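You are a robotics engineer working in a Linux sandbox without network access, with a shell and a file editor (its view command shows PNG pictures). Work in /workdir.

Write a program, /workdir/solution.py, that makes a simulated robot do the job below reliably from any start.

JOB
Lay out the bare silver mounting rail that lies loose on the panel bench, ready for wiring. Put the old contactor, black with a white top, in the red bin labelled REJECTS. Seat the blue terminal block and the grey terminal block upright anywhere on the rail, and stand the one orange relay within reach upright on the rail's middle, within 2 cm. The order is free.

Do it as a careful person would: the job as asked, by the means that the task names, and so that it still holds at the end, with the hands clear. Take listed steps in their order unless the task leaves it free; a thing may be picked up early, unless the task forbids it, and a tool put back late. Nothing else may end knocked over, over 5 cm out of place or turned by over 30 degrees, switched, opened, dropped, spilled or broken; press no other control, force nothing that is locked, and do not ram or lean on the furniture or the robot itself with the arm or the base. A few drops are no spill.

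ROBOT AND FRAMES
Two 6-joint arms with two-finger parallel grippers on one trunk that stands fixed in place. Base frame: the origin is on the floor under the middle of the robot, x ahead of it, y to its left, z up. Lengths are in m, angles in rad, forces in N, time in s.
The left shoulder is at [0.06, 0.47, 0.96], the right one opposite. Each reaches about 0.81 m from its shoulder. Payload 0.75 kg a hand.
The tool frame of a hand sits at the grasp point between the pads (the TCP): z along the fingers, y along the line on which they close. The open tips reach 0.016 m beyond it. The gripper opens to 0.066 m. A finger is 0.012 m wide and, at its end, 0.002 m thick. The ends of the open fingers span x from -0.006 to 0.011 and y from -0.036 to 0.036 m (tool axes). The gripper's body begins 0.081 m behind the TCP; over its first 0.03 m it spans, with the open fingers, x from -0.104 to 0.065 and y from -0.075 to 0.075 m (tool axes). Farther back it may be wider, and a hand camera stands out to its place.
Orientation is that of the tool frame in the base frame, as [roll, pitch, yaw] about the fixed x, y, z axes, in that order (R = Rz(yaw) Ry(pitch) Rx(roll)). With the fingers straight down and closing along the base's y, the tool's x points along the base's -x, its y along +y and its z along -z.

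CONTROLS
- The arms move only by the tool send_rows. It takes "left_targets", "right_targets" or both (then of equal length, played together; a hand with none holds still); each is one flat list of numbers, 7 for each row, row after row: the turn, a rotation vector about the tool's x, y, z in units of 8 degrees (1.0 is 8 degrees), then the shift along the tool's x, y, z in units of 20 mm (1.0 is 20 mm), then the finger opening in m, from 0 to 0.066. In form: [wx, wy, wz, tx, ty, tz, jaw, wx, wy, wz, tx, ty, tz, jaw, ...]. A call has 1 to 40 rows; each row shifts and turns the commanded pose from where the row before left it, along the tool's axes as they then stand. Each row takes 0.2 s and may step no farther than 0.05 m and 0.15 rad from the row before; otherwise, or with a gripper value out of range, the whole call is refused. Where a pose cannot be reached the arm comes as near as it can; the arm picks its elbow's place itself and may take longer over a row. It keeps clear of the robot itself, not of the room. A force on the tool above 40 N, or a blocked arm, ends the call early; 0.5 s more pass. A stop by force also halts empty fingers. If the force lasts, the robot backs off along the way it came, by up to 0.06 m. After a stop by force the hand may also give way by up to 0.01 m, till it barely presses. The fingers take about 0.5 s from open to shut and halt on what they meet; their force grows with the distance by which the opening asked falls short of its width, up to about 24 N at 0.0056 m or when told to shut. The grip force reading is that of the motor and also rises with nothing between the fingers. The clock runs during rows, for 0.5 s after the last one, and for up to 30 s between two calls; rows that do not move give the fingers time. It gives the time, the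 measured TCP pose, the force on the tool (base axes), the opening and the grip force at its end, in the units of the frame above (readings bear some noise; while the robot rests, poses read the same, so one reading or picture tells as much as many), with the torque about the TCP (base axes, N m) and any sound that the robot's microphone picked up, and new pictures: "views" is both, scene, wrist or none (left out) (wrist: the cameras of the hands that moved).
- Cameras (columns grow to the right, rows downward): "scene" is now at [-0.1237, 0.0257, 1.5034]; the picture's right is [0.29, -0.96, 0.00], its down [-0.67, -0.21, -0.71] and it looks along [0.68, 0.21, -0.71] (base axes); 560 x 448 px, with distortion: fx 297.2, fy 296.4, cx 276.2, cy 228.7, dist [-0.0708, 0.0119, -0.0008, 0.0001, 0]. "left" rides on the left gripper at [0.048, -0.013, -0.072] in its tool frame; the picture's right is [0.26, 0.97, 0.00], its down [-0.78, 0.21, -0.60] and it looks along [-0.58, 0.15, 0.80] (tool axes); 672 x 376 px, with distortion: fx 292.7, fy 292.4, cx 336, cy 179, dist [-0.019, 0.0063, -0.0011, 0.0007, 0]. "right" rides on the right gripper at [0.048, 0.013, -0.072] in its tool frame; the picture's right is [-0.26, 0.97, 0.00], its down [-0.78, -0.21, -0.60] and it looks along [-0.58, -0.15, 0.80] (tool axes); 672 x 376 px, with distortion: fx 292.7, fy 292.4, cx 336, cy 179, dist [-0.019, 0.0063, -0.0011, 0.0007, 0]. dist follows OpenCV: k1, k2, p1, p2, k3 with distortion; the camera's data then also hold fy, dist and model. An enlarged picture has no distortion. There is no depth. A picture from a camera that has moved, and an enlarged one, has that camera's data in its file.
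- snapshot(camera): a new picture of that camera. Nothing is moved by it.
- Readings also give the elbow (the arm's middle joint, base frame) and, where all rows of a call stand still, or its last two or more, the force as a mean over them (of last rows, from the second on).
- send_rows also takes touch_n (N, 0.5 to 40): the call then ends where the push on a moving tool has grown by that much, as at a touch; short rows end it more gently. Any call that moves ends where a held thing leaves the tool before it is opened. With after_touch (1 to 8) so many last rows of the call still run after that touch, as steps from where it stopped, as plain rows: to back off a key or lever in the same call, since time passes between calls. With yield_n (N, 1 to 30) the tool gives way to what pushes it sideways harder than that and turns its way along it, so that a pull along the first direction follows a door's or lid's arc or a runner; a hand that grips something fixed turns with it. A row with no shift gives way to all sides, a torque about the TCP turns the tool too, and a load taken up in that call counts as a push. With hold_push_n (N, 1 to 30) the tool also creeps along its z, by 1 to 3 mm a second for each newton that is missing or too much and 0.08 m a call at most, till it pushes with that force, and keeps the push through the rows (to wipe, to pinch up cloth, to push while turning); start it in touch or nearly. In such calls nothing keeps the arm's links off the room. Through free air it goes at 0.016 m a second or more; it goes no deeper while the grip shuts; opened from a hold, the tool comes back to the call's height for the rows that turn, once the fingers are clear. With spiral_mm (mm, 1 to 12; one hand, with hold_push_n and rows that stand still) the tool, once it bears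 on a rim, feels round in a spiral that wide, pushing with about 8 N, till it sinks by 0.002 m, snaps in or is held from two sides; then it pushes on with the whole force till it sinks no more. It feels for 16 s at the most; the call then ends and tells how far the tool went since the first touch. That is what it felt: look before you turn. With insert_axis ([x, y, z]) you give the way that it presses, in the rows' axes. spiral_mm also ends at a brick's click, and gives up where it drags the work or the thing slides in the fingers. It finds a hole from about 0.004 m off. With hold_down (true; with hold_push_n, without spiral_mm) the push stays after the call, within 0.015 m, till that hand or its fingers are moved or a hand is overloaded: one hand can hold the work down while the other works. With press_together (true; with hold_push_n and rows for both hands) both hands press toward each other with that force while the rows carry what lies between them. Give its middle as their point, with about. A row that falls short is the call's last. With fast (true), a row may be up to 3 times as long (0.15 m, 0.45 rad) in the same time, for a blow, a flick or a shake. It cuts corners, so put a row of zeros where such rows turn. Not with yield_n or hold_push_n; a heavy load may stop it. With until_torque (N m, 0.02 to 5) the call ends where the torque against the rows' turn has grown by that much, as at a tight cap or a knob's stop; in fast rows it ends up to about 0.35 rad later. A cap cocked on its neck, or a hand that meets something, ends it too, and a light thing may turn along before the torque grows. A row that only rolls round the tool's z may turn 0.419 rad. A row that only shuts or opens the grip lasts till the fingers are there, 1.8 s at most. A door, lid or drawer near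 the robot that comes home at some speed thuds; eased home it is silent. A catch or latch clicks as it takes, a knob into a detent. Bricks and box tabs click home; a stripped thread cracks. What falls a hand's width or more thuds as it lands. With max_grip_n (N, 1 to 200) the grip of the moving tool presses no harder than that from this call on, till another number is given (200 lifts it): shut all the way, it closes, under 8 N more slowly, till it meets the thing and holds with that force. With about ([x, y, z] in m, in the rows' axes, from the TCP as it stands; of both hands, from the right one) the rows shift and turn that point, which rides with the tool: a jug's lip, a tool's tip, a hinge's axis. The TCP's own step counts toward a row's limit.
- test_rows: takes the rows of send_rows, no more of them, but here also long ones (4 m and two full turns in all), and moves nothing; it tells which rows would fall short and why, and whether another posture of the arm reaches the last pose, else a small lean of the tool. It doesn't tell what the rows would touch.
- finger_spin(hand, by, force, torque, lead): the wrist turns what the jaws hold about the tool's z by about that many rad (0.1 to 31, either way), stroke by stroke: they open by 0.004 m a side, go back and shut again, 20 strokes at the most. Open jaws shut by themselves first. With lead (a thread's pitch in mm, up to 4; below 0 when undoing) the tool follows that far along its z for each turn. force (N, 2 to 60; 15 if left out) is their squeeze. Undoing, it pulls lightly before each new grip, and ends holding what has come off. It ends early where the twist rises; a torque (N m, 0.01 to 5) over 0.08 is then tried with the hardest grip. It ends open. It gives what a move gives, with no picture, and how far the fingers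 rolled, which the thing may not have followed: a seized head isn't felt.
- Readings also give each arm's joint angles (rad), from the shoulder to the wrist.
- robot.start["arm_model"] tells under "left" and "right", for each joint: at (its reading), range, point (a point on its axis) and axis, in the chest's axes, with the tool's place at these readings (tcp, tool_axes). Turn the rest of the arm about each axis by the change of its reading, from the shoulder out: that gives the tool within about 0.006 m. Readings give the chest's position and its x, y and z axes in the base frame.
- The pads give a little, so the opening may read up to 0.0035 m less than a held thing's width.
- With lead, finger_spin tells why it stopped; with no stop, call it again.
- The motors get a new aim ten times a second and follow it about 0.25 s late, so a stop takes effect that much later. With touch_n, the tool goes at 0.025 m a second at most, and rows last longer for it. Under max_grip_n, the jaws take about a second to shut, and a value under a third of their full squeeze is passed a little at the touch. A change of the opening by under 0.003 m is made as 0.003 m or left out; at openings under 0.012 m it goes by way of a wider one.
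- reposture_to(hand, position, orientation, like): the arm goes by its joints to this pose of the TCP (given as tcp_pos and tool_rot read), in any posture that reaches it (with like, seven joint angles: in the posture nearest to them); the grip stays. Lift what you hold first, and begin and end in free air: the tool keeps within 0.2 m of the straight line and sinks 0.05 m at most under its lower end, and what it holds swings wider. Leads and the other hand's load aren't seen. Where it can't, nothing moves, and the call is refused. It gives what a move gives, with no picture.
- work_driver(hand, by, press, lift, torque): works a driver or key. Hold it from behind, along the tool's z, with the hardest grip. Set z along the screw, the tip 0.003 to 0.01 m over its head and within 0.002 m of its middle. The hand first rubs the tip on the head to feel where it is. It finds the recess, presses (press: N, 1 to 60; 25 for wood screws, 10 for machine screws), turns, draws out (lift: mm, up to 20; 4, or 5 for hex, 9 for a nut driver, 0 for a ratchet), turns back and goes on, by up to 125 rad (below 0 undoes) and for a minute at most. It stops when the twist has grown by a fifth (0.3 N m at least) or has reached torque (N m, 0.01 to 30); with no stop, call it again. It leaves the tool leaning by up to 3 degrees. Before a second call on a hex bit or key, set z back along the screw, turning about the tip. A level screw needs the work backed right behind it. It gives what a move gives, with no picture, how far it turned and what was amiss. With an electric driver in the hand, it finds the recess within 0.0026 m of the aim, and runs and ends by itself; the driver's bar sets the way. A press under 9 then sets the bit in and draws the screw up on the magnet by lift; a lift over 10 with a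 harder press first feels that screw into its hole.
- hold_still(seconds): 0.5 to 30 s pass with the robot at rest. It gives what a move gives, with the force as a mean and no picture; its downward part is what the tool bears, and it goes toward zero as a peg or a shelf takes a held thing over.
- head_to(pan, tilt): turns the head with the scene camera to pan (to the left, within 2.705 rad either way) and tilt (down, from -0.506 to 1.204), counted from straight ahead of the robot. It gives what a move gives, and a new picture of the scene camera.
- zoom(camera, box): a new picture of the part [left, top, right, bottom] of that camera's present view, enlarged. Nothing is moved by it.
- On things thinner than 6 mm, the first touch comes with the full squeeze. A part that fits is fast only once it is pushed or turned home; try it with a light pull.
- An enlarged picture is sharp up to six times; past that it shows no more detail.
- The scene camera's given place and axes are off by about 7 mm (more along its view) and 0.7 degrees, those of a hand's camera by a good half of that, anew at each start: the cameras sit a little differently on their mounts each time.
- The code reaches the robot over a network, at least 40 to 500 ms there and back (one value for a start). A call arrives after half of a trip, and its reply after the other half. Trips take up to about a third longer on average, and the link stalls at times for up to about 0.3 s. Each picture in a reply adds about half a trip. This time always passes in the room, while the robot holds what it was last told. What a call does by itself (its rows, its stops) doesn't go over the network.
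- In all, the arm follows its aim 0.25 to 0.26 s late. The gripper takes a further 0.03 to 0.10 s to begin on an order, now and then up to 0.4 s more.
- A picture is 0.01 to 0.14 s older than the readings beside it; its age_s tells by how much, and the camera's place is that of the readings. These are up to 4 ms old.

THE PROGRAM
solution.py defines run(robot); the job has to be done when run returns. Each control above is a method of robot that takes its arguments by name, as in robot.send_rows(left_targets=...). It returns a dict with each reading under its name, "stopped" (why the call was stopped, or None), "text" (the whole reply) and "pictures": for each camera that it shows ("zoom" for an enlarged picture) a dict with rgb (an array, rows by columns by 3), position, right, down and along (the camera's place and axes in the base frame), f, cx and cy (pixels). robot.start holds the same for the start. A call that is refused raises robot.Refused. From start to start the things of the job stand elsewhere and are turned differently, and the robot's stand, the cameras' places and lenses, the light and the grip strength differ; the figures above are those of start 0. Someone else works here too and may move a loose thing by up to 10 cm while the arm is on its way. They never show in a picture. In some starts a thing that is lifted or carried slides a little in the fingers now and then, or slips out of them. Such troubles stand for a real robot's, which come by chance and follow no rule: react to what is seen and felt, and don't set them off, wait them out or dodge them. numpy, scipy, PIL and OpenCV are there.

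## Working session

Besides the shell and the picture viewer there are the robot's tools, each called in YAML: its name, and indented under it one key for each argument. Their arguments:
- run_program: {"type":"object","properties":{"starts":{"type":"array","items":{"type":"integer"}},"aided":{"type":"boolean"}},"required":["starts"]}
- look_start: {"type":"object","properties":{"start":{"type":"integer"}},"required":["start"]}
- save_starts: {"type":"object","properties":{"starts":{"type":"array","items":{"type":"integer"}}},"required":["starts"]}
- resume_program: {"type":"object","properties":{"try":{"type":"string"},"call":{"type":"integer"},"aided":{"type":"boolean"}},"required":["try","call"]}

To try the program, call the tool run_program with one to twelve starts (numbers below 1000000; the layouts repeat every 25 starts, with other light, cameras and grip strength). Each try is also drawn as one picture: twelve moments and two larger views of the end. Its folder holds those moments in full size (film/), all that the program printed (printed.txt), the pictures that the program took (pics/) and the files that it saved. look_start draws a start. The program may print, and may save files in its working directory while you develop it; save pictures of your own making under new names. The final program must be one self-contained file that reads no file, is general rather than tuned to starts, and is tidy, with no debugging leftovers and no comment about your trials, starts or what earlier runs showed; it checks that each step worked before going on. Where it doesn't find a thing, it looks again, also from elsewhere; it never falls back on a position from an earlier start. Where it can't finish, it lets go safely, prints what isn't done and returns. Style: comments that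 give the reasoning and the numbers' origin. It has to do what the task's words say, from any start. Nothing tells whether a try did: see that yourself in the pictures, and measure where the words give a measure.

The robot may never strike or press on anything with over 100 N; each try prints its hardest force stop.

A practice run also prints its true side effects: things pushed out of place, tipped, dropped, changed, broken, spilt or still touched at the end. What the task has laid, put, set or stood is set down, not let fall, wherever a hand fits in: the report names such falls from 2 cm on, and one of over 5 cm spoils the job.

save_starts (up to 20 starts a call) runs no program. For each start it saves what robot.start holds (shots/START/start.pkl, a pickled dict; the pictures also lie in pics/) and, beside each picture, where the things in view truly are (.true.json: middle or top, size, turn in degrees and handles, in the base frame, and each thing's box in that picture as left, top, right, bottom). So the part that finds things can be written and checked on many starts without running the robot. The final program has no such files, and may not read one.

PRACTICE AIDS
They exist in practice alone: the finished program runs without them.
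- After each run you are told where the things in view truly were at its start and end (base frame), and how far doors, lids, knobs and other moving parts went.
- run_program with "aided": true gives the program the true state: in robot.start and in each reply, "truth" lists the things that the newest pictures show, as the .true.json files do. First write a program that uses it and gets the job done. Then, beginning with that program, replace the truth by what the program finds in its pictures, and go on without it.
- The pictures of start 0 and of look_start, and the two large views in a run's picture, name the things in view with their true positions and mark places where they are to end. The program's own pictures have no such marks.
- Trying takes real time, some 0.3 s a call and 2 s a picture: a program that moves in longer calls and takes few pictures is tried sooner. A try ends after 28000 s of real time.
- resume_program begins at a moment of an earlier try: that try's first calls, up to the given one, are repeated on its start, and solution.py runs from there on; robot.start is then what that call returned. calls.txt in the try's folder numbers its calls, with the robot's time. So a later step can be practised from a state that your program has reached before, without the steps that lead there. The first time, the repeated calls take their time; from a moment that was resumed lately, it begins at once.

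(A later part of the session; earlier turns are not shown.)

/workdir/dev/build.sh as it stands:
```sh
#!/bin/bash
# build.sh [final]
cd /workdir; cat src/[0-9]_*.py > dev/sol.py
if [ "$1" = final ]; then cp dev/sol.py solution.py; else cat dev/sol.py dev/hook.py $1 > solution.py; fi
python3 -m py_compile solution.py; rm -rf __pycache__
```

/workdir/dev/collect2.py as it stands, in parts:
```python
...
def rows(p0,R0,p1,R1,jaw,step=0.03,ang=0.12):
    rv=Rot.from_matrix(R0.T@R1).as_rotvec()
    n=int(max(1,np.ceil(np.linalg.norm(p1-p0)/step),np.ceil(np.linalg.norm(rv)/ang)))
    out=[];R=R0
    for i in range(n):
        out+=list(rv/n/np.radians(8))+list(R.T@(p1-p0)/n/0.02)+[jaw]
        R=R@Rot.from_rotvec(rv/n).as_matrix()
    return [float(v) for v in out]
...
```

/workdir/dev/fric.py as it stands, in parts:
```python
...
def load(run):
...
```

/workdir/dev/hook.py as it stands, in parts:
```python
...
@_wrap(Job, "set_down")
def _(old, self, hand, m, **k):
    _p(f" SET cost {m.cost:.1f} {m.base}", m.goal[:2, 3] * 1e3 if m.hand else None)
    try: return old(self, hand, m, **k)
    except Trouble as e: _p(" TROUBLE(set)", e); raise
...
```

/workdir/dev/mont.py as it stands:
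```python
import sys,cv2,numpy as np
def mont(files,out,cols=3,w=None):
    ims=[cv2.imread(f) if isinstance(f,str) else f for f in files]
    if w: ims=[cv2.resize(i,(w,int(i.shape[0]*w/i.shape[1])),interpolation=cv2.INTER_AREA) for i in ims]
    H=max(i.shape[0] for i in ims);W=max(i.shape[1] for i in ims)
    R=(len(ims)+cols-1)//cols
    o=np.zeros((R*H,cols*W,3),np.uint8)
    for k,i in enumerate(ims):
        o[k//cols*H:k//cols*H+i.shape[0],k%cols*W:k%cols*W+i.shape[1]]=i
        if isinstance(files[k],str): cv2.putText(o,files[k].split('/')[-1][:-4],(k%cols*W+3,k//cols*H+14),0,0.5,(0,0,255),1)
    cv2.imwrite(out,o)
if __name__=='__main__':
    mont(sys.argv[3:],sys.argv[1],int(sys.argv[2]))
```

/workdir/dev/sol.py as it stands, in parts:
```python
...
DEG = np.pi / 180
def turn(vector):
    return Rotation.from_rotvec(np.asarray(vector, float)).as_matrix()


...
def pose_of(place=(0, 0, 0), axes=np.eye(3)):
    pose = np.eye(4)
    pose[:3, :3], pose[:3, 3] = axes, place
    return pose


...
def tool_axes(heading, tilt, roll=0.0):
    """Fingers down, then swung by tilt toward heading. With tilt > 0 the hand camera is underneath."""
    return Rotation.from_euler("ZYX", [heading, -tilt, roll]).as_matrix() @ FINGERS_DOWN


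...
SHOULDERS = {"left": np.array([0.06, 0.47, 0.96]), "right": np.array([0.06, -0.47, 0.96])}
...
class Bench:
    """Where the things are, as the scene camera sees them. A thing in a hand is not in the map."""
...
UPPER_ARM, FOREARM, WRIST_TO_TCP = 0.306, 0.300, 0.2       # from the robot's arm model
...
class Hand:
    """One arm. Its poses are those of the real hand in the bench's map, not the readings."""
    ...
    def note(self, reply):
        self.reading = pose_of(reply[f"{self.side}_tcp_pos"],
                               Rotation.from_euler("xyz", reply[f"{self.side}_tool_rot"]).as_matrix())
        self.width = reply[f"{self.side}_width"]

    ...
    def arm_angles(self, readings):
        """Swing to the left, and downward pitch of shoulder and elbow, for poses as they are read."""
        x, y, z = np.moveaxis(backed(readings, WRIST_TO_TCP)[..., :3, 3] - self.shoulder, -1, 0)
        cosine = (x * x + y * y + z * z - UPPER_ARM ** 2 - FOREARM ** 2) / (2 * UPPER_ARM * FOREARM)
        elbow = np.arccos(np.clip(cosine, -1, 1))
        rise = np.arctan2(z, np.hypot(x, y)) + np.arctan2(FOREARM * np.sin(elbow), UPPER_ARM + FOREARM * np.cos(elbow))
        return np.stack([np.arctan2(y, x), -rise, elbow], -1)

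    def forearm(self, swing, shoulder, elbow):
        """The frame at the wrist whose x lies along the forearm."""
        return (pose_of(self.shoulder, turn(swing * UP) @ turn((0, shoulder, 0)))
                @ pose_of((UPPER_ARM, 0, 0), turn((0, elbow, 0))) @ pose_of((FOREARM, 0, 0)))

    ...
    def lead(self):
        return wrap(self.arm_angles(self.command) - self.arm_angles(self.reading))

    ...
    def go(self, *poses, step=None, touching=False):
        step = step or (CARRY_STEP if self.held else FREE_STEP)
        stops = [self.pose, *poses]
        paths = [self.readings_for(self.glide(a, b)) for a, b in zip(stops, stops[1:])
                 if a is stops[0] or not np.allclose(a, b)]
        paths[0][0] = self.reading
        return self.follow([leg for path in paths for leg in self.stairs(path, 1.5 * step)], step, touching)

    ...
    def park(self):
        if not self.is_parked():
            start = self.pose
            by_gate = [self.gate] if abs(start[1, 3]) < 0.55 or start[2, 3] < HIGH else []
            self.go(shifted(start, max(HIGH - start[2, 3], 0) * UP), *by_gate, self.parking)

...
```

```bash
cd /workdir; sed -i 's/def _(old, self, hand, m, \*\*k):/def _(old, self, hand, m, *a, **k):/; s/try: return old(self, hand, m, \*\*k)/try: return old(self, hand, m, *a, **k)/' dev/hook.py; cut -c1-190 runs/013_start111/dev.txt | head -50; python3 - <<'E'
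import pickle,numpy as np
np.set_printoptions(precision=3,suppress=True,linewidth=200)
for s_ in (111,119):
  s,J=pickle.load(open(f'runs/013_start{s_}/rows.pkl','rb'))
  for i,(k,r) in enumerate(J):
    if r['stopped']:
        p=J[i-1][1]
        print(s_,i,'n',len(k['left_targets'])//7,r['stopped'][:18],'\n  from',np.array(p['left_tcp_pos']),np.array(p['left_joint angles']),'\n  to  ',np.array(r['left_tcp_pos']),np.array(r['left_joint angles']),r['left_force'])
E
```

```text
    go 644mm miss [-0.2  4.  -9.7] 1.3deg d502 legs 5 F16 t=11 lead [ -9  -7 -22] sh [-28  -7] 
calib left [4.6 1.  2.1]
    go 647mm miss [ -0.9  -3.5 -10.3] 1.7deg d501 legs 5 F17 t=23 lead [ 13  -8 -23] sh [-28  -8] 
calib right [-3.6  3.1  0.2]
survey1 bin 0.85 642,281,0 y-35 l0 | blue 1.00 356,-0,0 y43 l0 | cont 0.95 399,-82,0 y8 l0 | rela 0.89 585,-221,0 y23 l0 | rail 0.99 340,51,0 y50 l0 | grey 1.00 612,-29,0 y-5 l0  6s
MOVE contactor left cost 6.5 w44 gc0 skew 0 tilt -37 reach 0.546 -> bin [630.9 264.7]
    go 847mm miss [-6.2 -3.4  1.3] 1.3deg d543 legs 20 F17 t=57 lead [ -3 -18   7] sh [-28  -7] 
  look2 contactor far FAIL dp [-0.9  3.8  3.6] dr [-0.4  3.1  1.4] blue0.56/49 cont0.00/125 rail0.97/127 fing0.94/115
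 TROUBLE(take) the contactor is not where it was
    go 52mm miss [ 0.1 -4.4  3.1] 1.0deg d548 legs 1 F8 t=62 lead [  3 -33  -8] sh [-33  -7] 
    go 823mm miss [-1.4  0.5 -4.2] 0.9deg d501 legs 14 F14 t=80 lead [-11  -6 -23] sh [-33  -6] 
survey3 bin 0.87 642,281,0 y-35 l0 | blue 1.00 357,-0,0 y43 l0 | cont 0.97 413,-134,0 y10 l0 | rela 0.89 585,-221,0 y24 l0 | rail 0.99 340,51,0 y50 l0 | grey 1.00 612,-29,0 y-6 l0  1s
MOVE contactor left cost 14.4 w44 gc0 skew 0 tilt 45 reach 0.576 -> bin [642.3 281.1]
    go 862mm miss [-3.1 -0.6 10.8] 0.8deg d518 legs 15 F7 t=104 lead [-1 13  6] sh [-33  13] 
  look4 contactor far  dp [ 8.2  5.  -1. ] dr [-1.5  4.7  3.4] cont0.93/100 rela1.00/45 fing0.87/115
    go 58mm miss [ 0.2  0.1 -1.2] 0.5deg d556 legs 8 F21 t=114 lead [-3  8  1] sh [-33   8] 
  look5 contactor   dp [ 0.2  0.5 -1. ] dr [-0.  0. -0.] cont0.89/132 rela0.97/62 fing0.89/115
    go 14mm miss [ 0.8 -2.2  5.3] 0.7deg d564 legs 6 F8 t=122 lead [-2  9  7] sh [-33   9] 
    go 6mm miss [-1.1 -1.6 -2.6] 0.2deg d561 legs 2 F17 t=125 lead [  0 -19  10] sh [-39   9] 
    go 3mm miss [-0.5 -0.9 -1.8] 0.3deg d561 legs 1 F17 t=127 lead [  2 -41   2] sh [-41   9] 
  look6 contactor   dp [0.1 0.  0.3] dr [ 0.  0. -0.] cont0.90/147 rela0.97/62 fing0.92/115
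    go 28mm miss [ 0.3  1.7 -2.5] 0.7deg d576 legs 12 F13 t=142 lead [0 5 8] sh [-41   5] 
    go 3mm miss [ 1.2 -0.6  2.9] 0.7deg d577 legs 2 F6 t=144 lead [-1  9  4] sh [-41   9] 
    go 3mm miss [-0.7  0.1 -3.8] 0.4deg d576 legs 2 F20 t=148 lead [ -1 -22   9] sh [-47   9] 
    go 4mm miss [-0.1 -0.7  1.4] 0.2deg d577 legs 2 F8 t=150 lead [  1 -18   2] sh [-47   9] 
  look7 contactor   dp [0.3 0.3 0. ] dr [ 0.2 -0.2 -0. ] cont0.86/195 rela0.97/66 fing0.96/100
  fingers 0 -> 44.9
  fingers 66 -> 65.8
    go 52mm miss [-1.8  3.  10.8] 1.1deg d596 legs 10 F9 t=186 lead [  1 -10 -33] sh [-10   9] 
    go 886mm miss [ -1.7   3.7 -10.1] 2.4deg d499 legs 20 F16 t=216 lead [-30  -8 -51] sh [-10  -8] 
survey8 bin 0.87 642,281,0 y-35 l0 | blue 1.00 357,-0,0 y43 l0 | rela 0.89 585,-221,-0 y24 l0 | rail 0.99 340,51,0 y50 l0 | grey 1.00 611,-29,0 y-6 l0 | cont 0.80 391,-77,0 y-79 l90  2s
MOVE contactor right cost 26.6 w41 gc1 skew 0 tilt 37 reach 0.550 -> None [ 388. -100.]
    go 695mm miss [-1.5  6.2  5. ] 1.1deg d591 legs 26 F16 t=259 lead [  4  -2 -10] sh [-12  -8] 
  look9 contactor far  dp [ 0.3  4.2 -5.7] dr [-2.  -0.2 -3.4] bin1.00/25 blue0.91/23 rail0.58/53 grey0.89/45 cont0.97/169 fing0.99/116
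    go 49mm miss [-0.5 -1.9 -8.3] 1.1deg d570 legs 5 F23 t=265 lead [  5 -25 -11] sh [-27  -8] 
  look10 contactor   dp [-0.5 -0.6 -0.2] dr [-0.4 -0.1  0.2] blue0.89/19 rail0.93/34 cont0.86/227 fing0.99/116
    go 11mm miss [-0.  -0.9 -3.6] 0.2deg d567 legs 2 F23 t=268 lead [  5 -21 -15] sh [-30  -8] 
    go 4mm miss [-0.9  1.   2.7] 0.5deg d566 legs 4 F22 t=272 lead [  1 -22  -1] sh [-33  -8] 
    go 3mm miss [-0.8  2.1  2.6] 0.5deg d565 legs 1 F6 t=273 lead [ 1 -4 -1] sh [-33  -4] 
    go 3mm miss [-0.4  1.   0.1] 0.2deg d564 legs 1 F19 t=275 lead [ -1 -18  -1] sh [-33  -4] 
  look11 contactor   dp [-0.3  0.3  0. ] dr [-0.1  0.1  0.1] blue0.86/21 rail0.93/30 cont0.86/251 fing0.98/116
    go 29mm miss [0.4 0.2 1.7] 0.3deg d554 legs 6 F16 t=282 lead [  5 -16   1] sh [-31  -4] 
  look12 contactor   dp [-0.1  0.2 -0.4] dr [-0.  -0.1  0. ] blue0.75/16 cont0.89/288 fing0.94/116
  fingers 0 -> 41.8
    go 29mm miss [4.8 0.9 2.3] 1.4deg d562 legs 1 F13 t=288 lead [  2 -34 -22] sh [-47 -22] 
Traceback (most recent call last):
  File "solution.py", line 1732, in run
    try: _run(_Spy(robot))
         ~~~~^^^^^^^^^^^^^
  File "solution.py", line 1648, in run
111 33 n 10 stopped in row 10  
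  from [ 0.403 -0.138  0.928] [ 0.977  0.878  0.     0.813  0.419  0.757 -0.733] 
  to   [ 0.402 -0.133  0.929] [ 0.974  0.876  0.     0.799  0.405  0.805 -0.714] [-2.7, 4.1, 0.5]
111 34 n 40 stopped in row 6 ( 
  from [ 0.402 -0.133  0.929] [ 0.974  0.876  0.     0.799  0.405  0.805 -0.714] 
  to   [ 0.402 -0.133  0.93 ] [ 0.974  0.876  0.     0.796  0.396  0.81  -0.707] [-3.7, 4.1, -2.1]
111 35 n 40 stopped in row 6 ( 
  from [ 0.402 -0.133  0.93 ] [ 0.974  0.876  0.     0.796  0.396  0.81  -0.707] 
  to   [ 0.402 -0.132  0.929] [ 0.974  0.873  0.     0.805  0.398  0.805 -0.714] [-1.6, 2.4, -0.4]
111 36 n 40 stopped in row 12  
  from [ 0.402 -0.132  0.929] [ 0.974  0.873  0.     0.805  0.398  0.805 -0.714] 
  to   [ 0.402 -0.131  0.95 ] [ 0.972  0.871  0.     0.73   0.367  0.89  -0.672] [0.0, 0.9, -2.0]
111 37 n 40 stopped in row 40  
  from [ 0.402 -0.131  0.95 ] [ 0.972  0.871  0.     0.73   0.367  0.89  -0.672] 
  to   [ 0.4   -0.125  1.026] [ 0.972  0.876  0.     0.468  0.311  1.127 -0.581] [-15.7, 23.4, -10.1]
111 38 n 40 stopped in row 6 ( 
  from [ 0.4   -0.125  1.026] [ 0.972  0.876  0.     0.468  0.311  1.127 -0.581] 
  to   [ 0.4   -0.124  1.019] [ 0.972  0.876  0.     0.485  0.309  1.122 -0.583] [4.6, -7.5, 4.0]
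119 31 n 35 stopped in row 21  
  from [ 0.434 -0.122  0.933] [ 0.958  0.855  0.     0.838  0.267  0.707 -0.365] 
  to   [ 0.432 -0.119  0.936] [ 0.958  0.848  0.     0.833  0.255  0.737 -0.349] [-2.8, 3.5, -1.9]
```

```bash
cd /workdir; dev/build.sh; cat dev/t5.py | head -60; cat dev/fric.py | head -50
```

```text
# ideal robot: checks rows' limits and that the code runs
from util import *
st0=pickle.load(open(sorted(glob.glob('../shots/*/start.pkl'))[0],'rb'))
class R:
    start=st0; Refused=ValueError; T={}; log=[]
    def send_rows(**k):
        h='left' if 'left_targets' in k else 'right'
        rows=np.reshape(k[h+'_targets'],(-1,7)); print(len(rows),(norm(rows[:,3:6],axis=1).max()*20).round(1),(norm(rows[:,:3],axis=1).max()*8*DEG).round(3),end=' | ')
        for row in rows: R.T[h]=R.T[h]@pose_of(row[3:6]*.02,turn(row[:3]*8*DEG)); R.log.append(R.T[h])
        return {h+'_tcp_pos':R.T[h][:3,3],h+'_tool_rot':Rotation.from_matrix(R.T[h][:3,:3]).as_euler('xyz'),h+'_width':0.066,'stopped':None,'text':''}
b=Bench(R); h=Hand(R,'left',b); R.T['left']=h.reading
print(h.wrist_angles(h.reading[None]).T*1e3,st0['left_joint angles'])
T=pose_of((0.6,0.47,0.95),tool_axes(0.5,0)); print(h.wrist_angles(T[None]).T*1e3)
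h.park(); print((h.pose-h.parking)[:3,3]*1e3)
h.error=pose_of((0.02,0.01,0),turn((0.05,0.03,0)))
T=pose_of((0.65,0.03,0.92),tool_axes(-0.6,0.8)); h.come_out(backed(T,0.03)); print((h.pose-T)[:3,3]*1e3); R.log=[]; h.breakaway=BREAKAWAY.copy(); h.go(T,step=FINE_STEP); print((h.pose-T)[:3,3]*1e3,norm(h.wrist_of(T)))
a=h.arm_angles(np.array(R.log)); print(((a-a[0])*1e3).round().astype(int).T); h.withdraw()
T=pose_of((0.6,0.1,1.0),tool_axes(1.8,-0.8)); h.go(T); T=pose_of((0.6,0.3,1.0),tool_axes(-2.6,-0.8)); R.log=[]; h.go(T); print(h.wrist_angles(np.array(R.log))[:,::4])
from util import *
def fk(model,q,chest):
    T=np.eye(4); ax=[];pt=[]
    for at,point,axis,a in zip(model['at'],model['point'],model['axis'],q):
        A=T[:3,:3]@axis; P=carry(T,np.array(point)); ax.append(A);pt.append(P+chest)
        T=pose_of(P,turn(A*(a-at)))@pose_of(-P)@T
    return carry(T,np.array(model['tcp']))+chest,np.array(ax),np.array(pt)
def load(run):
    st,J=pickle.load(open(run+'/rows.pkl','rb')); out={'left':[],'right':[]}
    rd=lambda r,h:pose_of(r[h+'_tcp_pos'],Rotation.from_euler('xyz',r[h+'_tool_rot']).as_matrix())
    cmd={h:rd(st,h) for h in out}; bad={h:0 for h in out}
    for k,r in J:
        h='left' if 'left_targets' in k else 'right'
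        for row in np.reshape(k[h+'_targets'],(-1,7)): cmd[h]=cmd[h]@pose_of(row[3:6]*.02,turn(row[:3]*8*DEG))
        R=rd(r,h)
        if 'commanded pose is now' in r['text']: cmd[h]=R
        elif r['stopped'] or 'short' in r['text']: bad[h]=1
        q=np.array(r[h+'_joint angles']); p,ax,pt=fk(st['arm_model'][h],q,np.array(st['chest position']))
        I=[0,1,3,4,5,6]; Jm=np.vstack([np.cross(ax,R[:3,3]-pt).T,ax.T])[:,I]
        e=np.r_[(cmd[h]-R)[:3,3],turn_vector(cmd[h][:3,:3]@R[:3,:3].T)]
        tau=Jm.T@np.r_[r[h+'_force'],r[h+'_moment']]
        out[h].append((q[I],np.linalg.solve(Jm,e),e,tau,r[h+'_width'],bad[h]))
    return st,out
def plot(y,col,W=600,H=150):
    im=np.full((H,W,3),255,np.uint8); m=np.abs(y).max()*1.1+1e-9
    P=np.c_[np.linspace(25,W-5,len(y)),H/2-y/m*H/2].astype(int)
    cv2.line(im,(0,H//2),(W,H//2),(200,200,200)); cv2.polylines(im,[P.astype(np.int32)],False,(150,150,150))
    for p,c in zip(P,col): cv2.circle(im,tuple(int(v) for v in p),2,c,-1)
    cv2.putText(im,f'{m:.0f}',(0,12),0,.45,(0,0,0)); cv2.line(im,(0,H-1),(W,H-1),(0,0,0)); return im
if __name__=='__main__':
    cols=[]
    for c,(run,h) in enumerate((('009_start12','left'),('009_start23','left'),('009_start23','right'))):
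        st,o=load('../runs/'+run); o=o[h]
        q,d,e,tau=(np.array([x[i] for x in o]) for i in range(4)); ok=np.array([not x[5] for x in o]); print([(np.round(np.polyfit(d[ok,j],tau[ok,j],1),2).tolist(),round(np.corrcoef(d[ok,j],tau[ok,j])[0,1],2)) for j in range(6)], np.abs(d[ok]).max(0)*1e3)
        cols.append(np.vstack([plot(tau[:,j]*100,[(0,0,255) if v>.003 else (255,0,0) if v<-.003 else (120,120,120) for v in np.diff(q[:,j],prepend=q[0,j])]) for j in range(6)]))
    cv2.imwrite('a.png',np.hstack(cols))
```

```bash
cd /workdir/dev; cat > t8.py <<'E'
# commanded joint angles vs reading for given calls
from util import *
import sys
run,side=sys.argv[1],sys.argv[2]; calls=[int(a) for a in sys.argv[3:]]
st,J=pickle.load(open(f'../runs/{run}/rows.pkl','rb'))
h=Hand.__new__(Hand); h.shoulder=SHOULDERS[side]
rd=lambda r:pose_of(r[side+'_tcp_pos'],Rotation.from_euler('xyz',r[side+'_tool_rot']).as_matrix())
cmd=rd(st); prev=st
for i,(k,r) in enumerate(J):
    if side+'_targets' not in k: continue
    C=[cmd]
    for row in np.reshape(k[side+'_targets'],(-1,7)): C.append(C[-1]@pose_of(row[3:6]*.02,turn(row[:3]*8*DEG)))
    if i in calls:
        a0=h.arm_angles(rd(prev)); A=((h.arm_angles(np.array(C))-a0)*1e3).round().astype(int)
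        print('call',i,r['stopped'],'start el',round(a0[2],3),'end',((h.arm_angles(rd(r))-a0)*1e3).round(),'F',r[side+'_force'],r[side+'_moment'], f"dt {r['t']-prev['t']:.1f}"); print(' sh',A[:,1]); print(' el',A[:,2])
        print('  ',r['text'].split('\n')[-1][:300])
    cmd=rd(r) if r['stopped'] or 'out of reach' in r['text'] else C[-1]; prev=r
E
python3 t8.py 013_start111 left 31 32 33 34 35 36 37 38; python3 t8.py 013_start119 left 30 31 32
```

```text
call 31 None start el 0.622 end [-0.  0. -2.] F [-4.0, 5.8, -3.3] [-0.31, -0.17, 0.12] dt 1.0
 sh [-18 -18]
 el [2 2]
   head pan, tilt: [-0.009, 0.799]
call 32 None start el 0.62 end [-0. -0. -1.] F [-9.6, 13.2, -0.2] [-0.39, -0.22, 0.19] dt 1.7
 sh [-18 -18 -18 -18 -18]
 el [4 4 4 4 4]
   head pan, tilt: [-0.009, 0.799]
call 33 stopped in row 10 (left hand): the force on the tool passed its limit at 40 N (the readings are from after the stop); the commanded pose is now the measured one start el 0.619 end [  4.  -3. -11.] F [-2.7, 4.1, 0.5] [-0.27, -0.06, 0.07] dt 2.9
 sh [ -18  -32  -46  -60  -65  -69  -78  -91 -103 -111 -115]
 el [ 5 -1 -1 -1 -1  0  1  2  3  3  3]
   stopped in row 10 (left hand): the force on the tool passed its limit at 40 N (the readings are from after the stop); the commanded pose is now the measured one
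call 34 stopped in row 6 (left hand): the force on the tool passed its limit at 40 N (the readings are from after the stop); the commanded pose is now the measured one start el 0.608 end [-1. -1. -5.] F [-3.7, 4.1, -2.1] [-0.2, 0.01, 0.1] dt 1.7
 sh [  0 -14 -28 -42 -56 -65 -67 -70 -74 -76 -76 -76 -76 -76 -62 -49 -49 -49 -49 -49 -35 -21 -19 -14 -12 -26 -40 -40 -40 -40 -40 -26 -12  -7   4   9  -5 -19 -33 -46 -53]
 el [   0   -5   -5   -5   -5   -5  -22  -54  -87 -104 -104 -104 -104 -104 -104 -104 -120 -153 -186 -203 -199 -199 -199 -199 -199 -203 -203 -219 -252 -286 -302 -298 -298
 -298 -298 -298 -302 -302 -302 -302 -307]
   stopped in row 6 (left hand): the force on the tool passed its limit at 40 N (the readings are from after the stop); the commanded pose is now the measured one
call 35 stopped in row 6 (left hand): the force on the tool passed its limit at 40 N (the readings are from after the stop); the commanded pose is now the measured one start el 0.603 end [ 1. -3.  9.] F [-1.6, 2.4, -0.4] [-0.23, 0.0, 0.11] dt 1.7
 sh [  0 -14 -28 -42 -56 -65 -66 -70 -73 -75 -75 -75 -75 -75 -61 -47 -47 -47 -47 -47 -33 -20 -17 -13 -10 -24 -38 -38 -38 -38 -38 -24 -10  -5   6  12  -2 -16 -30 -43 -51]
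 el [   0   -5   -5   -5   -5   -5  -22  -55  -88 -104 -104 -104 -104 -104 -104 -104 -121 -154 -187 -204 -200 -200 -200 -200 -200 -204 -204 -220 -253 -287 -303 -299 -299
 -299 -299 -299 -303 -303 -303 -303 -307]
   stopped in row 6 (left hand): the force on the tool passed its limit at 40 N (the readings are from after the stop); the commanded pose is now the measured one
call 36 stopped in row 12 (left hand): the force on the tool passed its limit at 40 N (the readings are from after the stop); the commanded pose is now the measured one start el 0.611 end [  1.  -2. -72.] F [0.0, 0.9, -2.0] [-0.4, -0.14, 0.19] dt 2.9
 sh [  0 -14 -28 -42 -56 -65 -67 -70 -74 -76 -76 -76 -76 -76 -62 -48 -48 -48 -48 -48 -34 -21 -20 -18 -17 -31 -45 -45 -45 -45 -45 -31 -17 -14  -8  -4 -18 -32 -32 -32 -32]
 el [   0   -5   -5   -5   -5   -5  -18  -45  -72  -85  -85  -85  -85  -85  -85  -85  -98 -125 -151 -165 -161 -161 -161 -161 -161 -165 -165 -178 -205 -232 -245 -242 -242
 -242 -242 -242 -245 -245 -258 -285 -311]
   stopped in row 12 (left hand): the force on the tool passed its limit at 40 N (the readings are from after the stop); the commanded pose is now the measured one
call 37 stopped in row 40 (left hand): the force on the tool passed its limit at 40 N (the readings are from after the stop); the commanded pose is now the measured one start el 0.539 end [   1.    4. -262.] F [-15.7, 23.4, -10.1] [-0.13, 0.01, 0.03] dt 8.7
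 sh [  0 -14 -28 -37 -37 -37 -37 -37 -23  -9  -9  -8  -7 -21 -35 -35 -35 -35 -35 -21  -7  -4   3   7  -7 -21 -21 -21 -21 -21  -7   7   9  13  14   0 -14 -28 -41 -48 -63]
 el [   0   -5   -5   -5  -20  -50  -80  -95  -91  -91  -91  -91  -91  -95  -95 -110 -140 -170 -185 -181 -181 -181 -181 -181 -185 -185 -198 -223 -249 -262 -258 -258 -258
 -258 -258 -258 -258 -258 -258 -258 -258]
   stopped in row 40 (left hand): the force on the tool passed its limit at 40 N (the readings are from after the stop); the commanded pose is now the measured one
call 38 stopped in row 6 (left hand): the force on the tool passed its limit at 40 N (the readings are from after the stop); the commanded pose is now the measured one start el 0.277 end [-0. -1. 20.] F [4.6, -7.5, 4.0] [0.33, 0.32, -0.11] dt 1.7
 sh [  0 -14 -28 -42 -56 -65 -66 -70 -71 -57 -44 -44 -44 -44 -44 -58 -71 -73 -76 -77 -63 -49 -49 -49 -49 -49 -63 -77 -78 -81 -82 -68 -55 -55 -55 -55 -55 -69 -82 -83 -86]
 el [ 0 -1 -1 -1 -1 -1 -1 -1 -1  2  2  6 13 21 24 20 20 20 20 20 24 24 28 34 41 44 40 40 40 40 40 44 44 47 54 60 63 59 59 59 59]
   stopped in row 6 (left hand): the force on the tool passed its limit at 40 N (the readings are from after the stop); the commanded pose is now the measured one
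call 30 None start el 0.645 end [ 0.  1. -2.] F [-6.5, 7.2, 2.9] [0.26, -0.09, 0.1] dt 1.9
 sh [8 8 8 8 8]
 el [0 0 0 0 0]
   head pan, tilt: [-0.065, 0.799]
call 31 stopped in row 21 (left hand): the force on the tool passed its limit at 40 N (the readings are from after the stop); the commanded pose is now the measured one start el 0.643 end [ 0. -8. -1.] F [-2.8, 3.5, -1.9] [-0.22, -0.22, 0.05] dt 4.8
 sh [   7   -7  -21  -35  -49  -53  -55  -61  -67  -70  -56  -49  -49  -49  -49  -63  -70  -73  -78  -84  -87  -73  -66  -66  -66  -66  -80  -87  -90  -95 -101 -104 -104
 -104 -104 -104]
 el [ 2 -5 -5 -5 -5 -5 -5 -5 -5 -5  2  2  3  5  5 -2 -2 -2 -2 -2 -2  5  5  6  7  7  0  0  0  0  0  0  0  0  0  0]
   stopped in row 21 (left hand): the force on the tool passed its limit at 40 N (the readings are from after the stop); the commanded pose is now the measured one
call 32 None start el 0.642 end [   3.   -5. -334.] F [-5.4, 8.3, -10.9] [-0.32, -0.08, -0.02] dt 8.7
 sh [  0 -14 -28 -42 -53 -55 -59 -63 -65 -65 -65 -65 -65 -51 -44 -44 -44 -44 -44 -30 -23 -22 -20 -19 -33 -40 -40 -40 -40 -40 -26 -19 -15  -8  -5 -19 -26 -26 -26 -26 -26]
 el [   0   -8  -13  -13  -13  -27  -55  -84  -98  -98  -98  -98  -98  -98  -98 -112 -141 -169 -183 -176 -176 -176 -176 -176 -183 -183 -198 -226 -254 -269 -261 -261 -261
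 -261 -261 -269 -269 -283 -311 -339 -353]
   stops so far: 1, the hardest at 40 N
```

```bash
cd /workdir/dev; cat > t9.py <<'E'
from util import *
from fric import plot
rows=[]
for run in sorted(glob.glob('../runs/01[123]_*')):
    st,J=pickle.load(open(run+'/rows.pkl','rb'))
    for side in SHOULDERS:
        h=Hand.__new__(Hand); h.shoulder=SHOULDERS[side]
        rd=lambda r:pose_of(r[side+'_tcp_pos'],Rotation.from_euler('xyz',r[side+'_tool_rot']).as_matrix())
        cmd=rd(st); bad=False; out=[]
        for i,(k,r) in enumerate(J):
            if side+'_targets' not in k: continue
            for row in np.reshape(k[side+'_targets'],(-1,7)): cmd=cmd@pose_of(row[3:6]*.02,turn(row[:3]*8*DEG))
            if 'commanded pose is now' in r['text']: cmd=rd(r); continue
            if 'out of reach' in r['text'] or r['stopped']: break
            a=h.arm_angles(rd(r)); lead=h.arm_angles(cmd)-a
            W=h.forearm(*a)[:3,3]; E=W-h.forearm(*a)[:3,0]*FOREARM; ax=h.forearm(*a)[:3,1]; F=np.array(r[side+'_force'])
            P=rd(r)[:3,3]; M=np.array(r[side+'_moment'])
            out.append([lead[1],lead[2],np.cross(W-h.shoulder,F)@ax,np.cross(W-E,F)@ax,a[2],r[side+'_width'],norm(F),(np.cross(P-h.shoulder,F)+M)@ax,(np.cross(P-E,F)+M)@ax,i])
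        o=np.array(out)
        if len(o)<15: continue
        s=''
        for a,b in ((0,2),(1,3),(0,7),(1,8)):
            p=np.polyfit(o[:,a],o[:,b],1); s+=f' | k{p[0]:6.0f} b{p[1]:5.2f} sd{np.std(o[:,b]-np.polyval(p,o[:,a])):.2f}'
        print(run[-12:],side[0],len(o),s); rows.append(o)
o=np.concatenate(rows); np.save('t9.npy',o)
im=np.full((500,1000,3),255,np.uint8)
for n,(a,b,sx,sy) in enumerate(((0,2,3000,30),(1,3,5000,60))):
    cv2.line(im,(n*500,250),(n*500+500,250),(200,200,200)); cv2.line(im,(n*500+250,0),(n*500+250,500),(200,200,200))
    for r in o: cv2.circle(im,(int(n*500+250+r[a]*sx),int(250-r[b]*sy)),1,(0,0,255) if .04<r[5]<.046 else (255,0,0),-1)
cv2.imwrite('a.png',im)
E
OMP_NUM_THREADS=1 python3 t9.py
```

```text
/011_start12 l 110  | k  -134 b-1.48 sd1.00 | k  -147 b 0.62 sd1.42 | k   -51 b-0.97 sd2.01 | k  -310 b 1.40 sd2.36
/011_start23 l 40  | k  -134 b-0.73 sd1.11 | k  -177 b 0.03 sd1.14 | k   -56 b 0.58 sd2.96 | k  -416 b-0.29 sd2.36
/011_start23 r 93  | k  -137 b-1.06 sd0.95 | k  -131 b 0.20 sd1.34 | k   -58 b-0.50 sd2.50 | k  -310 b 0.67 sd2.94
s/011_start5 l 59  | k  -144 b-1.85 sd1.19 | k  -100 b 0.98 sd1.37 | k   -46 b-0.62 sd2.71 | k  -180 b 1.60 sd3.73
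s/011_start5 r 61  | k  -132 b-1.30 sd0.82 | k  -106 b 0.41 sd1.37 | k   -29 b-0.14 sd2.32 | k  -263 b 1.19 sd3.15
012_start107 l 157  | k  -124 b-0.42 sd1.41 | k   -37 b-0.12 sd1.65 | k   -86 b 0.31 sd2.18 | k   -71 b 0.51 sd3.47
012_start107 r 32  | k  -146 b-0.50 sd0.88 | k   -81 b 0.36 sd1.26 | k   -98 b-0.18 sd1.32 | k  -152 b 0.89 sd2.43
012_start111 l 223  | k  -133 b-0.26 sd1.37 | k   -38 b 0.08 sd1.40 | k   -25 b 0.53 sd2.52 | k  -101 b-0.04 sd4.42
012_start111 r 57  | k  -137 b-1.78 sd1.16 | k   -72 b 0.17 sd1.24 | k   -13 b-0.09 sd2.33 | k  -184 b 0.11 sd3.35
012_start114 l 20  | k  -145 b-0.89 sd0.79 | k   -81 b 0.55 sd1.37 | k   -92 b 0.45 sd1.90 | k  -159 b 0.99 sd2.68
012_start114 r 79  | k  -139 b-1.14 sd0.88 | k  -109 b-0.27 sd1.33 | k   -52 b-0.36 sd2.52 | k  -278 b 0.18 sd2.99
012_start115 l 53  | k  -136 b-1.44 sd0.93 | k  -144 b 0.32 sd1.04 | k   -88 b-1.02 sd2.07 | k  -280 b 1.25 sd2.04
012_start115 r 17  | k  -138 b-2.00 sd1.02 | k  -154 b-0.05 sd1.26 | k   -67 b 0.54 sd2.95 | k  -403 b-0.46 sd2.53
012_start116 l 51  | k  -137 b-0.76 sd1.22 | k   -53 b 0.23 sd1.45 | k   -38 b 0.45 sd3.20 | k  -147 b 0.19 sd4.22
012_start116 r 40  | k  -148 b-1.83 sd1.16 | k  -106 b 0.66 sd1.47 | k   -80 b-1.32 sd2.86 | k  -227 b 1.96 sd2.89
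012_start119 l 62  | k  -132 b-0.06 sd1.39 | k   -36 b 0.42 sd1.31 | k   -43 b 1.05 sd2.03 | k  -117 b 1.20 sd3.68
012_start120 l 74  | k  -148 b-1.36 sd1.18 | k   -68 b 0.17 sd1.49 | k   -48 b-0.24 sd2.42 | k  -150 b 0.76 sd3.93
012_start120 r 158  | k  -142 b-1.30 sd1.19 | k  -112 b 0.06 sd1.39 | k   -65 b-0.60 sd2.59 | k  -252 b 0.50 sd2.96
012_start121 l 30  | k  -146 b-2.07 sd1.11 | k  -158 b-0.20 sd1.37 | k   -96 b-2.25 sd2.72 | k  -329 b-0.89 sd2.02
012_start121 r 25  | k  -154 b-1.21 sd0.93 | k  -117 b 0.06 sd0.76 | k  -160 b-1.23 sd1.47 | k  -204 b 0.13 sd1.31
/012_start37 l 93  | k  -143 b-1.14 sd1.02 | k  -174 b-0.01 sd1.24 | k   -80 b-0.94 sd1.73 | k  -282 b 0.30 sd2.18
013_start107 l 27  | k  -157 b-1.51 sd0.66 | k  -118 b 0.25 sd0.87 | k   -87 b-0.30 sd1.23 | k  -213 b 0.64 sd2.07
013_start111 l 37  | k  -146 b-1.10 sd1.39 | k   -44 b-0.07 sd1.32 | k   -80 b-0.46 sd1.79 | k   -65 b-0.05 sd3.24
013_start111 r 21  | k  -139 b-0.88 sd1.10 | k   -75 b-1.28 sd1.09 | k   -42 b-0.67 sd1.56 | k  -155 b-3.14 sd2.72
013_start114 l 20  | k  -143 b-1.10 sd0.90 | k  -191 b 0.09 sd1.12 | k  -142 b-0.03 sd1.91 | k  -320 b 0.84 sd1.90
013_start115 r 31  | k  -126 b-1.60 sd1.14 | k   -89 b 0.25 sd1.59 | k   -98 b-0.86 sd1.81 | k  -212 b 0.82 sd2.73
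013_start116 l 16  | k  -140 b-0.98 sd0.97 | k  -235 b-0.22 sd1.09 | k  -129 b 0.65 sd1.43 | k  -381 b 0.60 sd1.34
013_start119 l 31  | k  -161 b-0.87 sd0.89 | k  -148 b-0.70 sd0.74 | k  -120 b-0.56 sd1.84 | k  -285 b-0.67 sd1.73
013_start120 r 16  | k  -160 b-2.24 sd1.08 | k  -275 b-0.66 sd1.24 | k  -152 b-1.82 sd1.01 | k  -232 b-0.20 sd1.78
013_start121 l 16  | k  -159 b-1.45 sd0.59 | k  -184 b-0.08 sd0.98 | k  -135 b-0.92 sd1.56 | k  -293 b 0.27 sd1.69
```

View /workdir/dev/a.png

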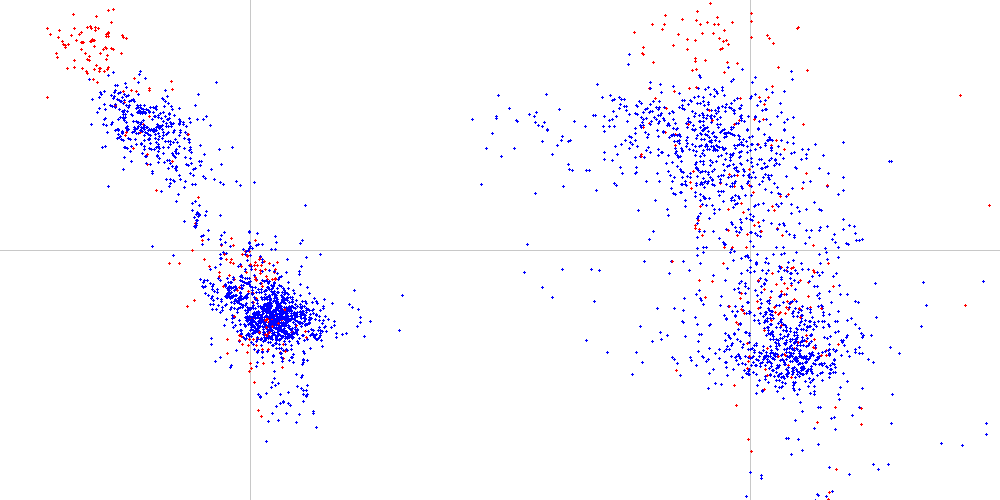

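```bash
cd /workdir; cat > dev/x1.py <<'E'

def _run(robot):
    b = Bench(robot)
    print(robot.test_rows(left_targets=[0]*6+[0.066])["text"][:600])
    for side in SHOULDERS:
        h = Hand(robot, side, b); sg = 1 if side == "left" else -1
        if side == "left":
            r = robot.reposture_to(hand=side, position=list(robot.start[side+"_tcp_pos"]), orientation=list(robot.start[side+"_tool_rot"]), like=list(robot.start[side+"_joint angles"]))
            print(r["text"][-500:]); h.note(r); print(h.lead*1e3, (h.reading-h.command)[:3,3]*1e3, r["t"])
        h.park()
        h.go(h.gate)
        for p, hd, t in (((0.5,0.2,1.05),0,0), ((0.5,0.2,1.03),0,0), ((0.5,0.2,1.05),0,0), ((0.42,0.0,1.05),-1,0.3),((0.42,0.0,1.03),-1,0.3),((0.42,0.0,1.05),-1,0.3), ((0.55,0.4,1.05),0,0),((0.55,0.4,1.03),0,0),((0.55,0.4,1.05),0,0)):
            h.go(pose_of(np.array(p)*(1,sg,1), tool_axes(hd*sg, t)))
        h.park()
E
dev/build.sh dev/x1.py
```

```text
(no output)
```

run_program:
  starts: [111]

```text
start 111: the program ran to its end; ended at 210 s after 42 calls; force stops 0; side effects: none; picture: runs/014_start111/film.png
truly, at the start (base frame, m): contactor middle [0.399, -0.082, 0.9], turned 9.0 degrees; rejects bin top [0.636, 0.279, 0.863], turned -34.0 degrees; terminal block middle [0.356, -0.002, 0.882], turned -138.0 degrees; mounting rail middle [0.339, 0.05, 0.864], turned 51.0 degrees; terminal block middle [0.608, -0.03, 0.882], turned 173.0 degrees; relay middle [0.583, -0.218, 0.887], turned 115.0 degrees
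truly, at the end (base frame, m): contactor middle [0.399, -0.082, 0.9], turned 9.0 degrees; rejects bin top [0.636, 0.279, 0.863], turned -34.0 degrees; terminal block middle [0.356, -0.002, 0.882], turned -138.0 degrees; mounting rail middle [0.339, 0.05, 0.864], turned 51.0 degrees; terminal block middle [0.608, -0.03, 0.882], turned 173.0 degrees; relay middle [0.583, -0.218, 0.887], turned 115.0 degrees
truly, parts that move: top panel bench drawer slides from 0 (shut) to 540 (open) mm: 0 at the start, 0 to 0 on the way, 0 at the end
every row is in reach
4, 0.0, 1.187, 0.002, 1.813, 1.038]
left_elbow: [0.1127, 0.3797, 1.247]
right_tcp_pos: [0.261, -0.1269, 1.1168]
right_tool_rot: [-3.133, -0.003, -3.14]
right_force: [0.7, 0.6, 0.5]
right_moment: [-0.09, -0.03, -0.04]
right_width: 0.066
right_gripper_force: 0.1
right_joint angles: [1.042, 0.164, 0.0, 1.171, 0.0, 1.817, 1.038]
right_elbow: [0.114, -0.377, 1.2459]
chest position: [0.0001, -0.0001, 0.9599]
chest axes: [[1.0, 0.0, 0.0], [0.0, 1.0, 0.0], [0.0, 0.0, 1.0]]
head pan, tilt: [0.051, 0.902]
[-0.4 -2.1  0.7] [ 0.1 -0.1 -0.6] 0.9
```

```bash
cd /workdir; cut -c1-150 runs/014_start111/dev.txt; python3 - <<'E'
import pickle,glob
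for d in sorted(glob.glob('runs/013*'))[:5]:
    s,J=pickle.load(open(d+'/rows.pkl','rb')); print(s['left_tcp_pos'],s['left_tool_rot'],s['right_tcp_pos'],s['right_tool_rot'],s['left_joint angles'],s['left_force'])
print(s['arm_model']['left'])
E
```

```text
    go 644mm miss [ 0.3  3.1 -5.8] 0.6deg d503 legs 5 F17 t=12 lead [  0  -2 -14] sh [-28  -2] 
    go 352mm miss [-1.1  0.7  1.6] 0.8deg d497 legs 1 F16 t=16 lead [ -7   1 -12] sh [-28   1] 
    go 310mm miss [-1.5 -1.5 -2.6] 1.0deg d593 legs 15 F7 t=35 lead [-3 -7  4] sh [-28  -7] 
    go 18mm miss [  0.7  -0.1 -17.9] 2.1deg d582 legs 2 F33 t=37 lead [  0 -46  -3] sh [-56  -7] 
    go 38mm miss [-1.5  1.2 -0.6] 0.5deg d592 legs 2 F26 t=40 lead [  0  -5 -11] sh [-56  -5] 
    go 214mm miss [-0.1 -1.2 -2.4] 0.4deg d600 legs 4 F10 t=46 lead [ -3  -6 -15] sh [-56  -6] 
    go 18mm miss [-2.8 -0.1  2.8] 0.3deg d594 legs 2 F17 t=50 lead [  0 -28   0] sh [-53  -6] 
    go 17mm miss [-0.5 -1.5 -0.6] 0.4deg d600 legs 2 F22 t=52 lead [  2  -4 -16] sh [-53  -4] 
    go 420mm miss [0.  0.9 0.8] 0.4deg d574 legs 14 F10 t=72 lead [  0  -2 -14] sh [-53  -2] 
    go 21mm miss [-0.9 -0.  -2.7] 0.6deg d563 legs 2 F20 t=75 lead [  0 -28  -8] sh [-54  -2] 
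    go 23mm miss [0.1 0.2 2.9] 0.2deg d575 legs 2 F10 t=78 lead [-1 -1 -9] sh [-54  -1] 
    go 517mm miss [1.7 0.2 0.2] 0.9deg d503 legs 20 F16 t=105 lead [  4   3 -22] sh [-54   3] 
    go 647mm miss [-0.8 -3.8 -9. ] 1.6deg d503 legs 5 F17 t=116 lead [ 12  -9 -17] sh [-28  -9] 
    go 354mm miss [-3.3 -0.3  5.6] 1.4deg d496 legs 1 F16 t=120 lead [ 15  12 -21] sh [-28  12] 
    go 312mm miss [-4.6  3.3 -1.4] 1.2deg d593 legs 15 F30 t=140 lead [5 3 3] sh [-28   3] 
    go 19mm miss [ 0.9  2.6 -6.4] 0.9deg d584 legs 2 F27 t=143 lead [  2 -36  24] sh [-51   3] 
    go 27mm miss [ 0.  -0.4 -1.9] 0.3deg d592 legs 2 F21 t=146 lead [3 1 8] sh [-51   1] 
    go 214mm miss [-0.3  1.5  1.6] 0.4deg d601 legs 4 F19 t=152 lead [ 3 -7 27] sh [-51  -7] 
    go 22mm miss [ 0.8  3.  -3.4] 0.7deg d593 legs 2 F32 t=155 lead [  4 -33  15] sh [-56  -7] 
    go 24mm miss [-0.2 -1.   4.8] 0.3deg d600 legs 2 F6 t=158 lead [ 5 -4 26] sh [-56  -4] 
    go 418mm miss [-3.1 -1.6 -6. ] 1.0deg d570 legs 14 F19 t=177 lead [ 9  3 -7] sh [-56   3] 
    go 14mm miss [-3.2  0.5  6. ] 0.4deg d563 legs 2 F12 t=180 lead [  6 -12  16] sh [-41   3] 
    go 14mm miss [0.9 0.6 0.1] 0.5deg d573 legs 2 F5 t=183 lead [4 5 2] sh [-41   5] 
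    go 518mm miss [ 0.4 -3.3 -7.2] 1.0deg d503 legs 20 F18 t=210 lead [ 10  -9 -18] sh [-41  -9] 
[0.3088, 0.1744, 1.1173] [3.136, -0.005, 3.141] [0.279, -0.079, 1.1159] [-3.131, -0.009, -3.14] [0.871, 0.12, 0.0, 1.227, 0.002, 1.803, 0.869] [0.3, -0.6, -0.2]
[0.2593, 0.1296, 1.1169] [3.135, -0.005, 3.14] [0.261, -0.1268, 1.1168] [-3.133, -0.003, -3.14] [1.04, 0.152, 0.0, 1.187, 0.002, 1.813, 1.038] [0.1, -0.6, 0.4]
[0.2683, 0.1111, 1.115] [3.129, -0.007, 3.141] [0.279, -0.0798, 1.1161] [-3.131, -0.005, -3.141] [1.044, 0.236, 0.0, 1.077, 0.002, 1.845, 1.044] [0.4, 0.7, -0.7]
[0.3099, 0.1706, 1.117] [3.134, -0.005, -3.141] [0.3586, -0.6816, 1.1029] [3.121, -0.03, 3.141] [0.874, 0.134, 0.0, 1.21, 0.0, 1.806, 0.873] [-0.2, -0.9, 0.3]
[0.2691, 0.1094, 1.1166] [3.131, -0.005, 3.142] [0.2672, -0.1126, 1.1158] [-3.133, -0.007, -3.141] [1.045, 0.243, 0.0, 1.061, 0.0, 1.85, 1.044] [-0.5, 0.5, -0.7]
{'at': [1.04545, 0.24173, 0.0, 1.06133, -0.00035, 1.8497, 1.04441], 'range': [[-3.05433, 3.05433], [-1.81514, 1.22173], [0.0, 0.0], [0.03491, 3.10669], [-3.05433, 3.05433], [-1.8326, 2.19911], [-3.05433, 3.05433]], 'point': [[0.06, 0.47, -0.048], [0.06, 0.47, 0.0], [0.06, 0.47, 0.0], [0.125, 0.3578, 0.277], [0.2218, 0.191, 0.3299], [0.2701, 0.1075, 0.3564], [0.2696, 0.1086, 0.2516]], 'axis': [[0.0, 0.0, -1.0], [0.8651, 0.5015, 0.0], [0.0, 0.0, 0.0], [0.8651, 0.5015, 0.0], [-0.4837, 0.8343, -0.2646], [0.8651, 0.5016, 0.0004], [0.0053, -0.0099, 0.9999]], 'slides': [False, False, False, False, False, False, False], 'tcp': [0.2692, 0.1095, 0.1566], 'tool_axes': [[-1.0, 0.0001, 0.0045], [0.0001, 1.0, 0.0099], [-0.0045, 0.0099, -0.9999]]}
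```

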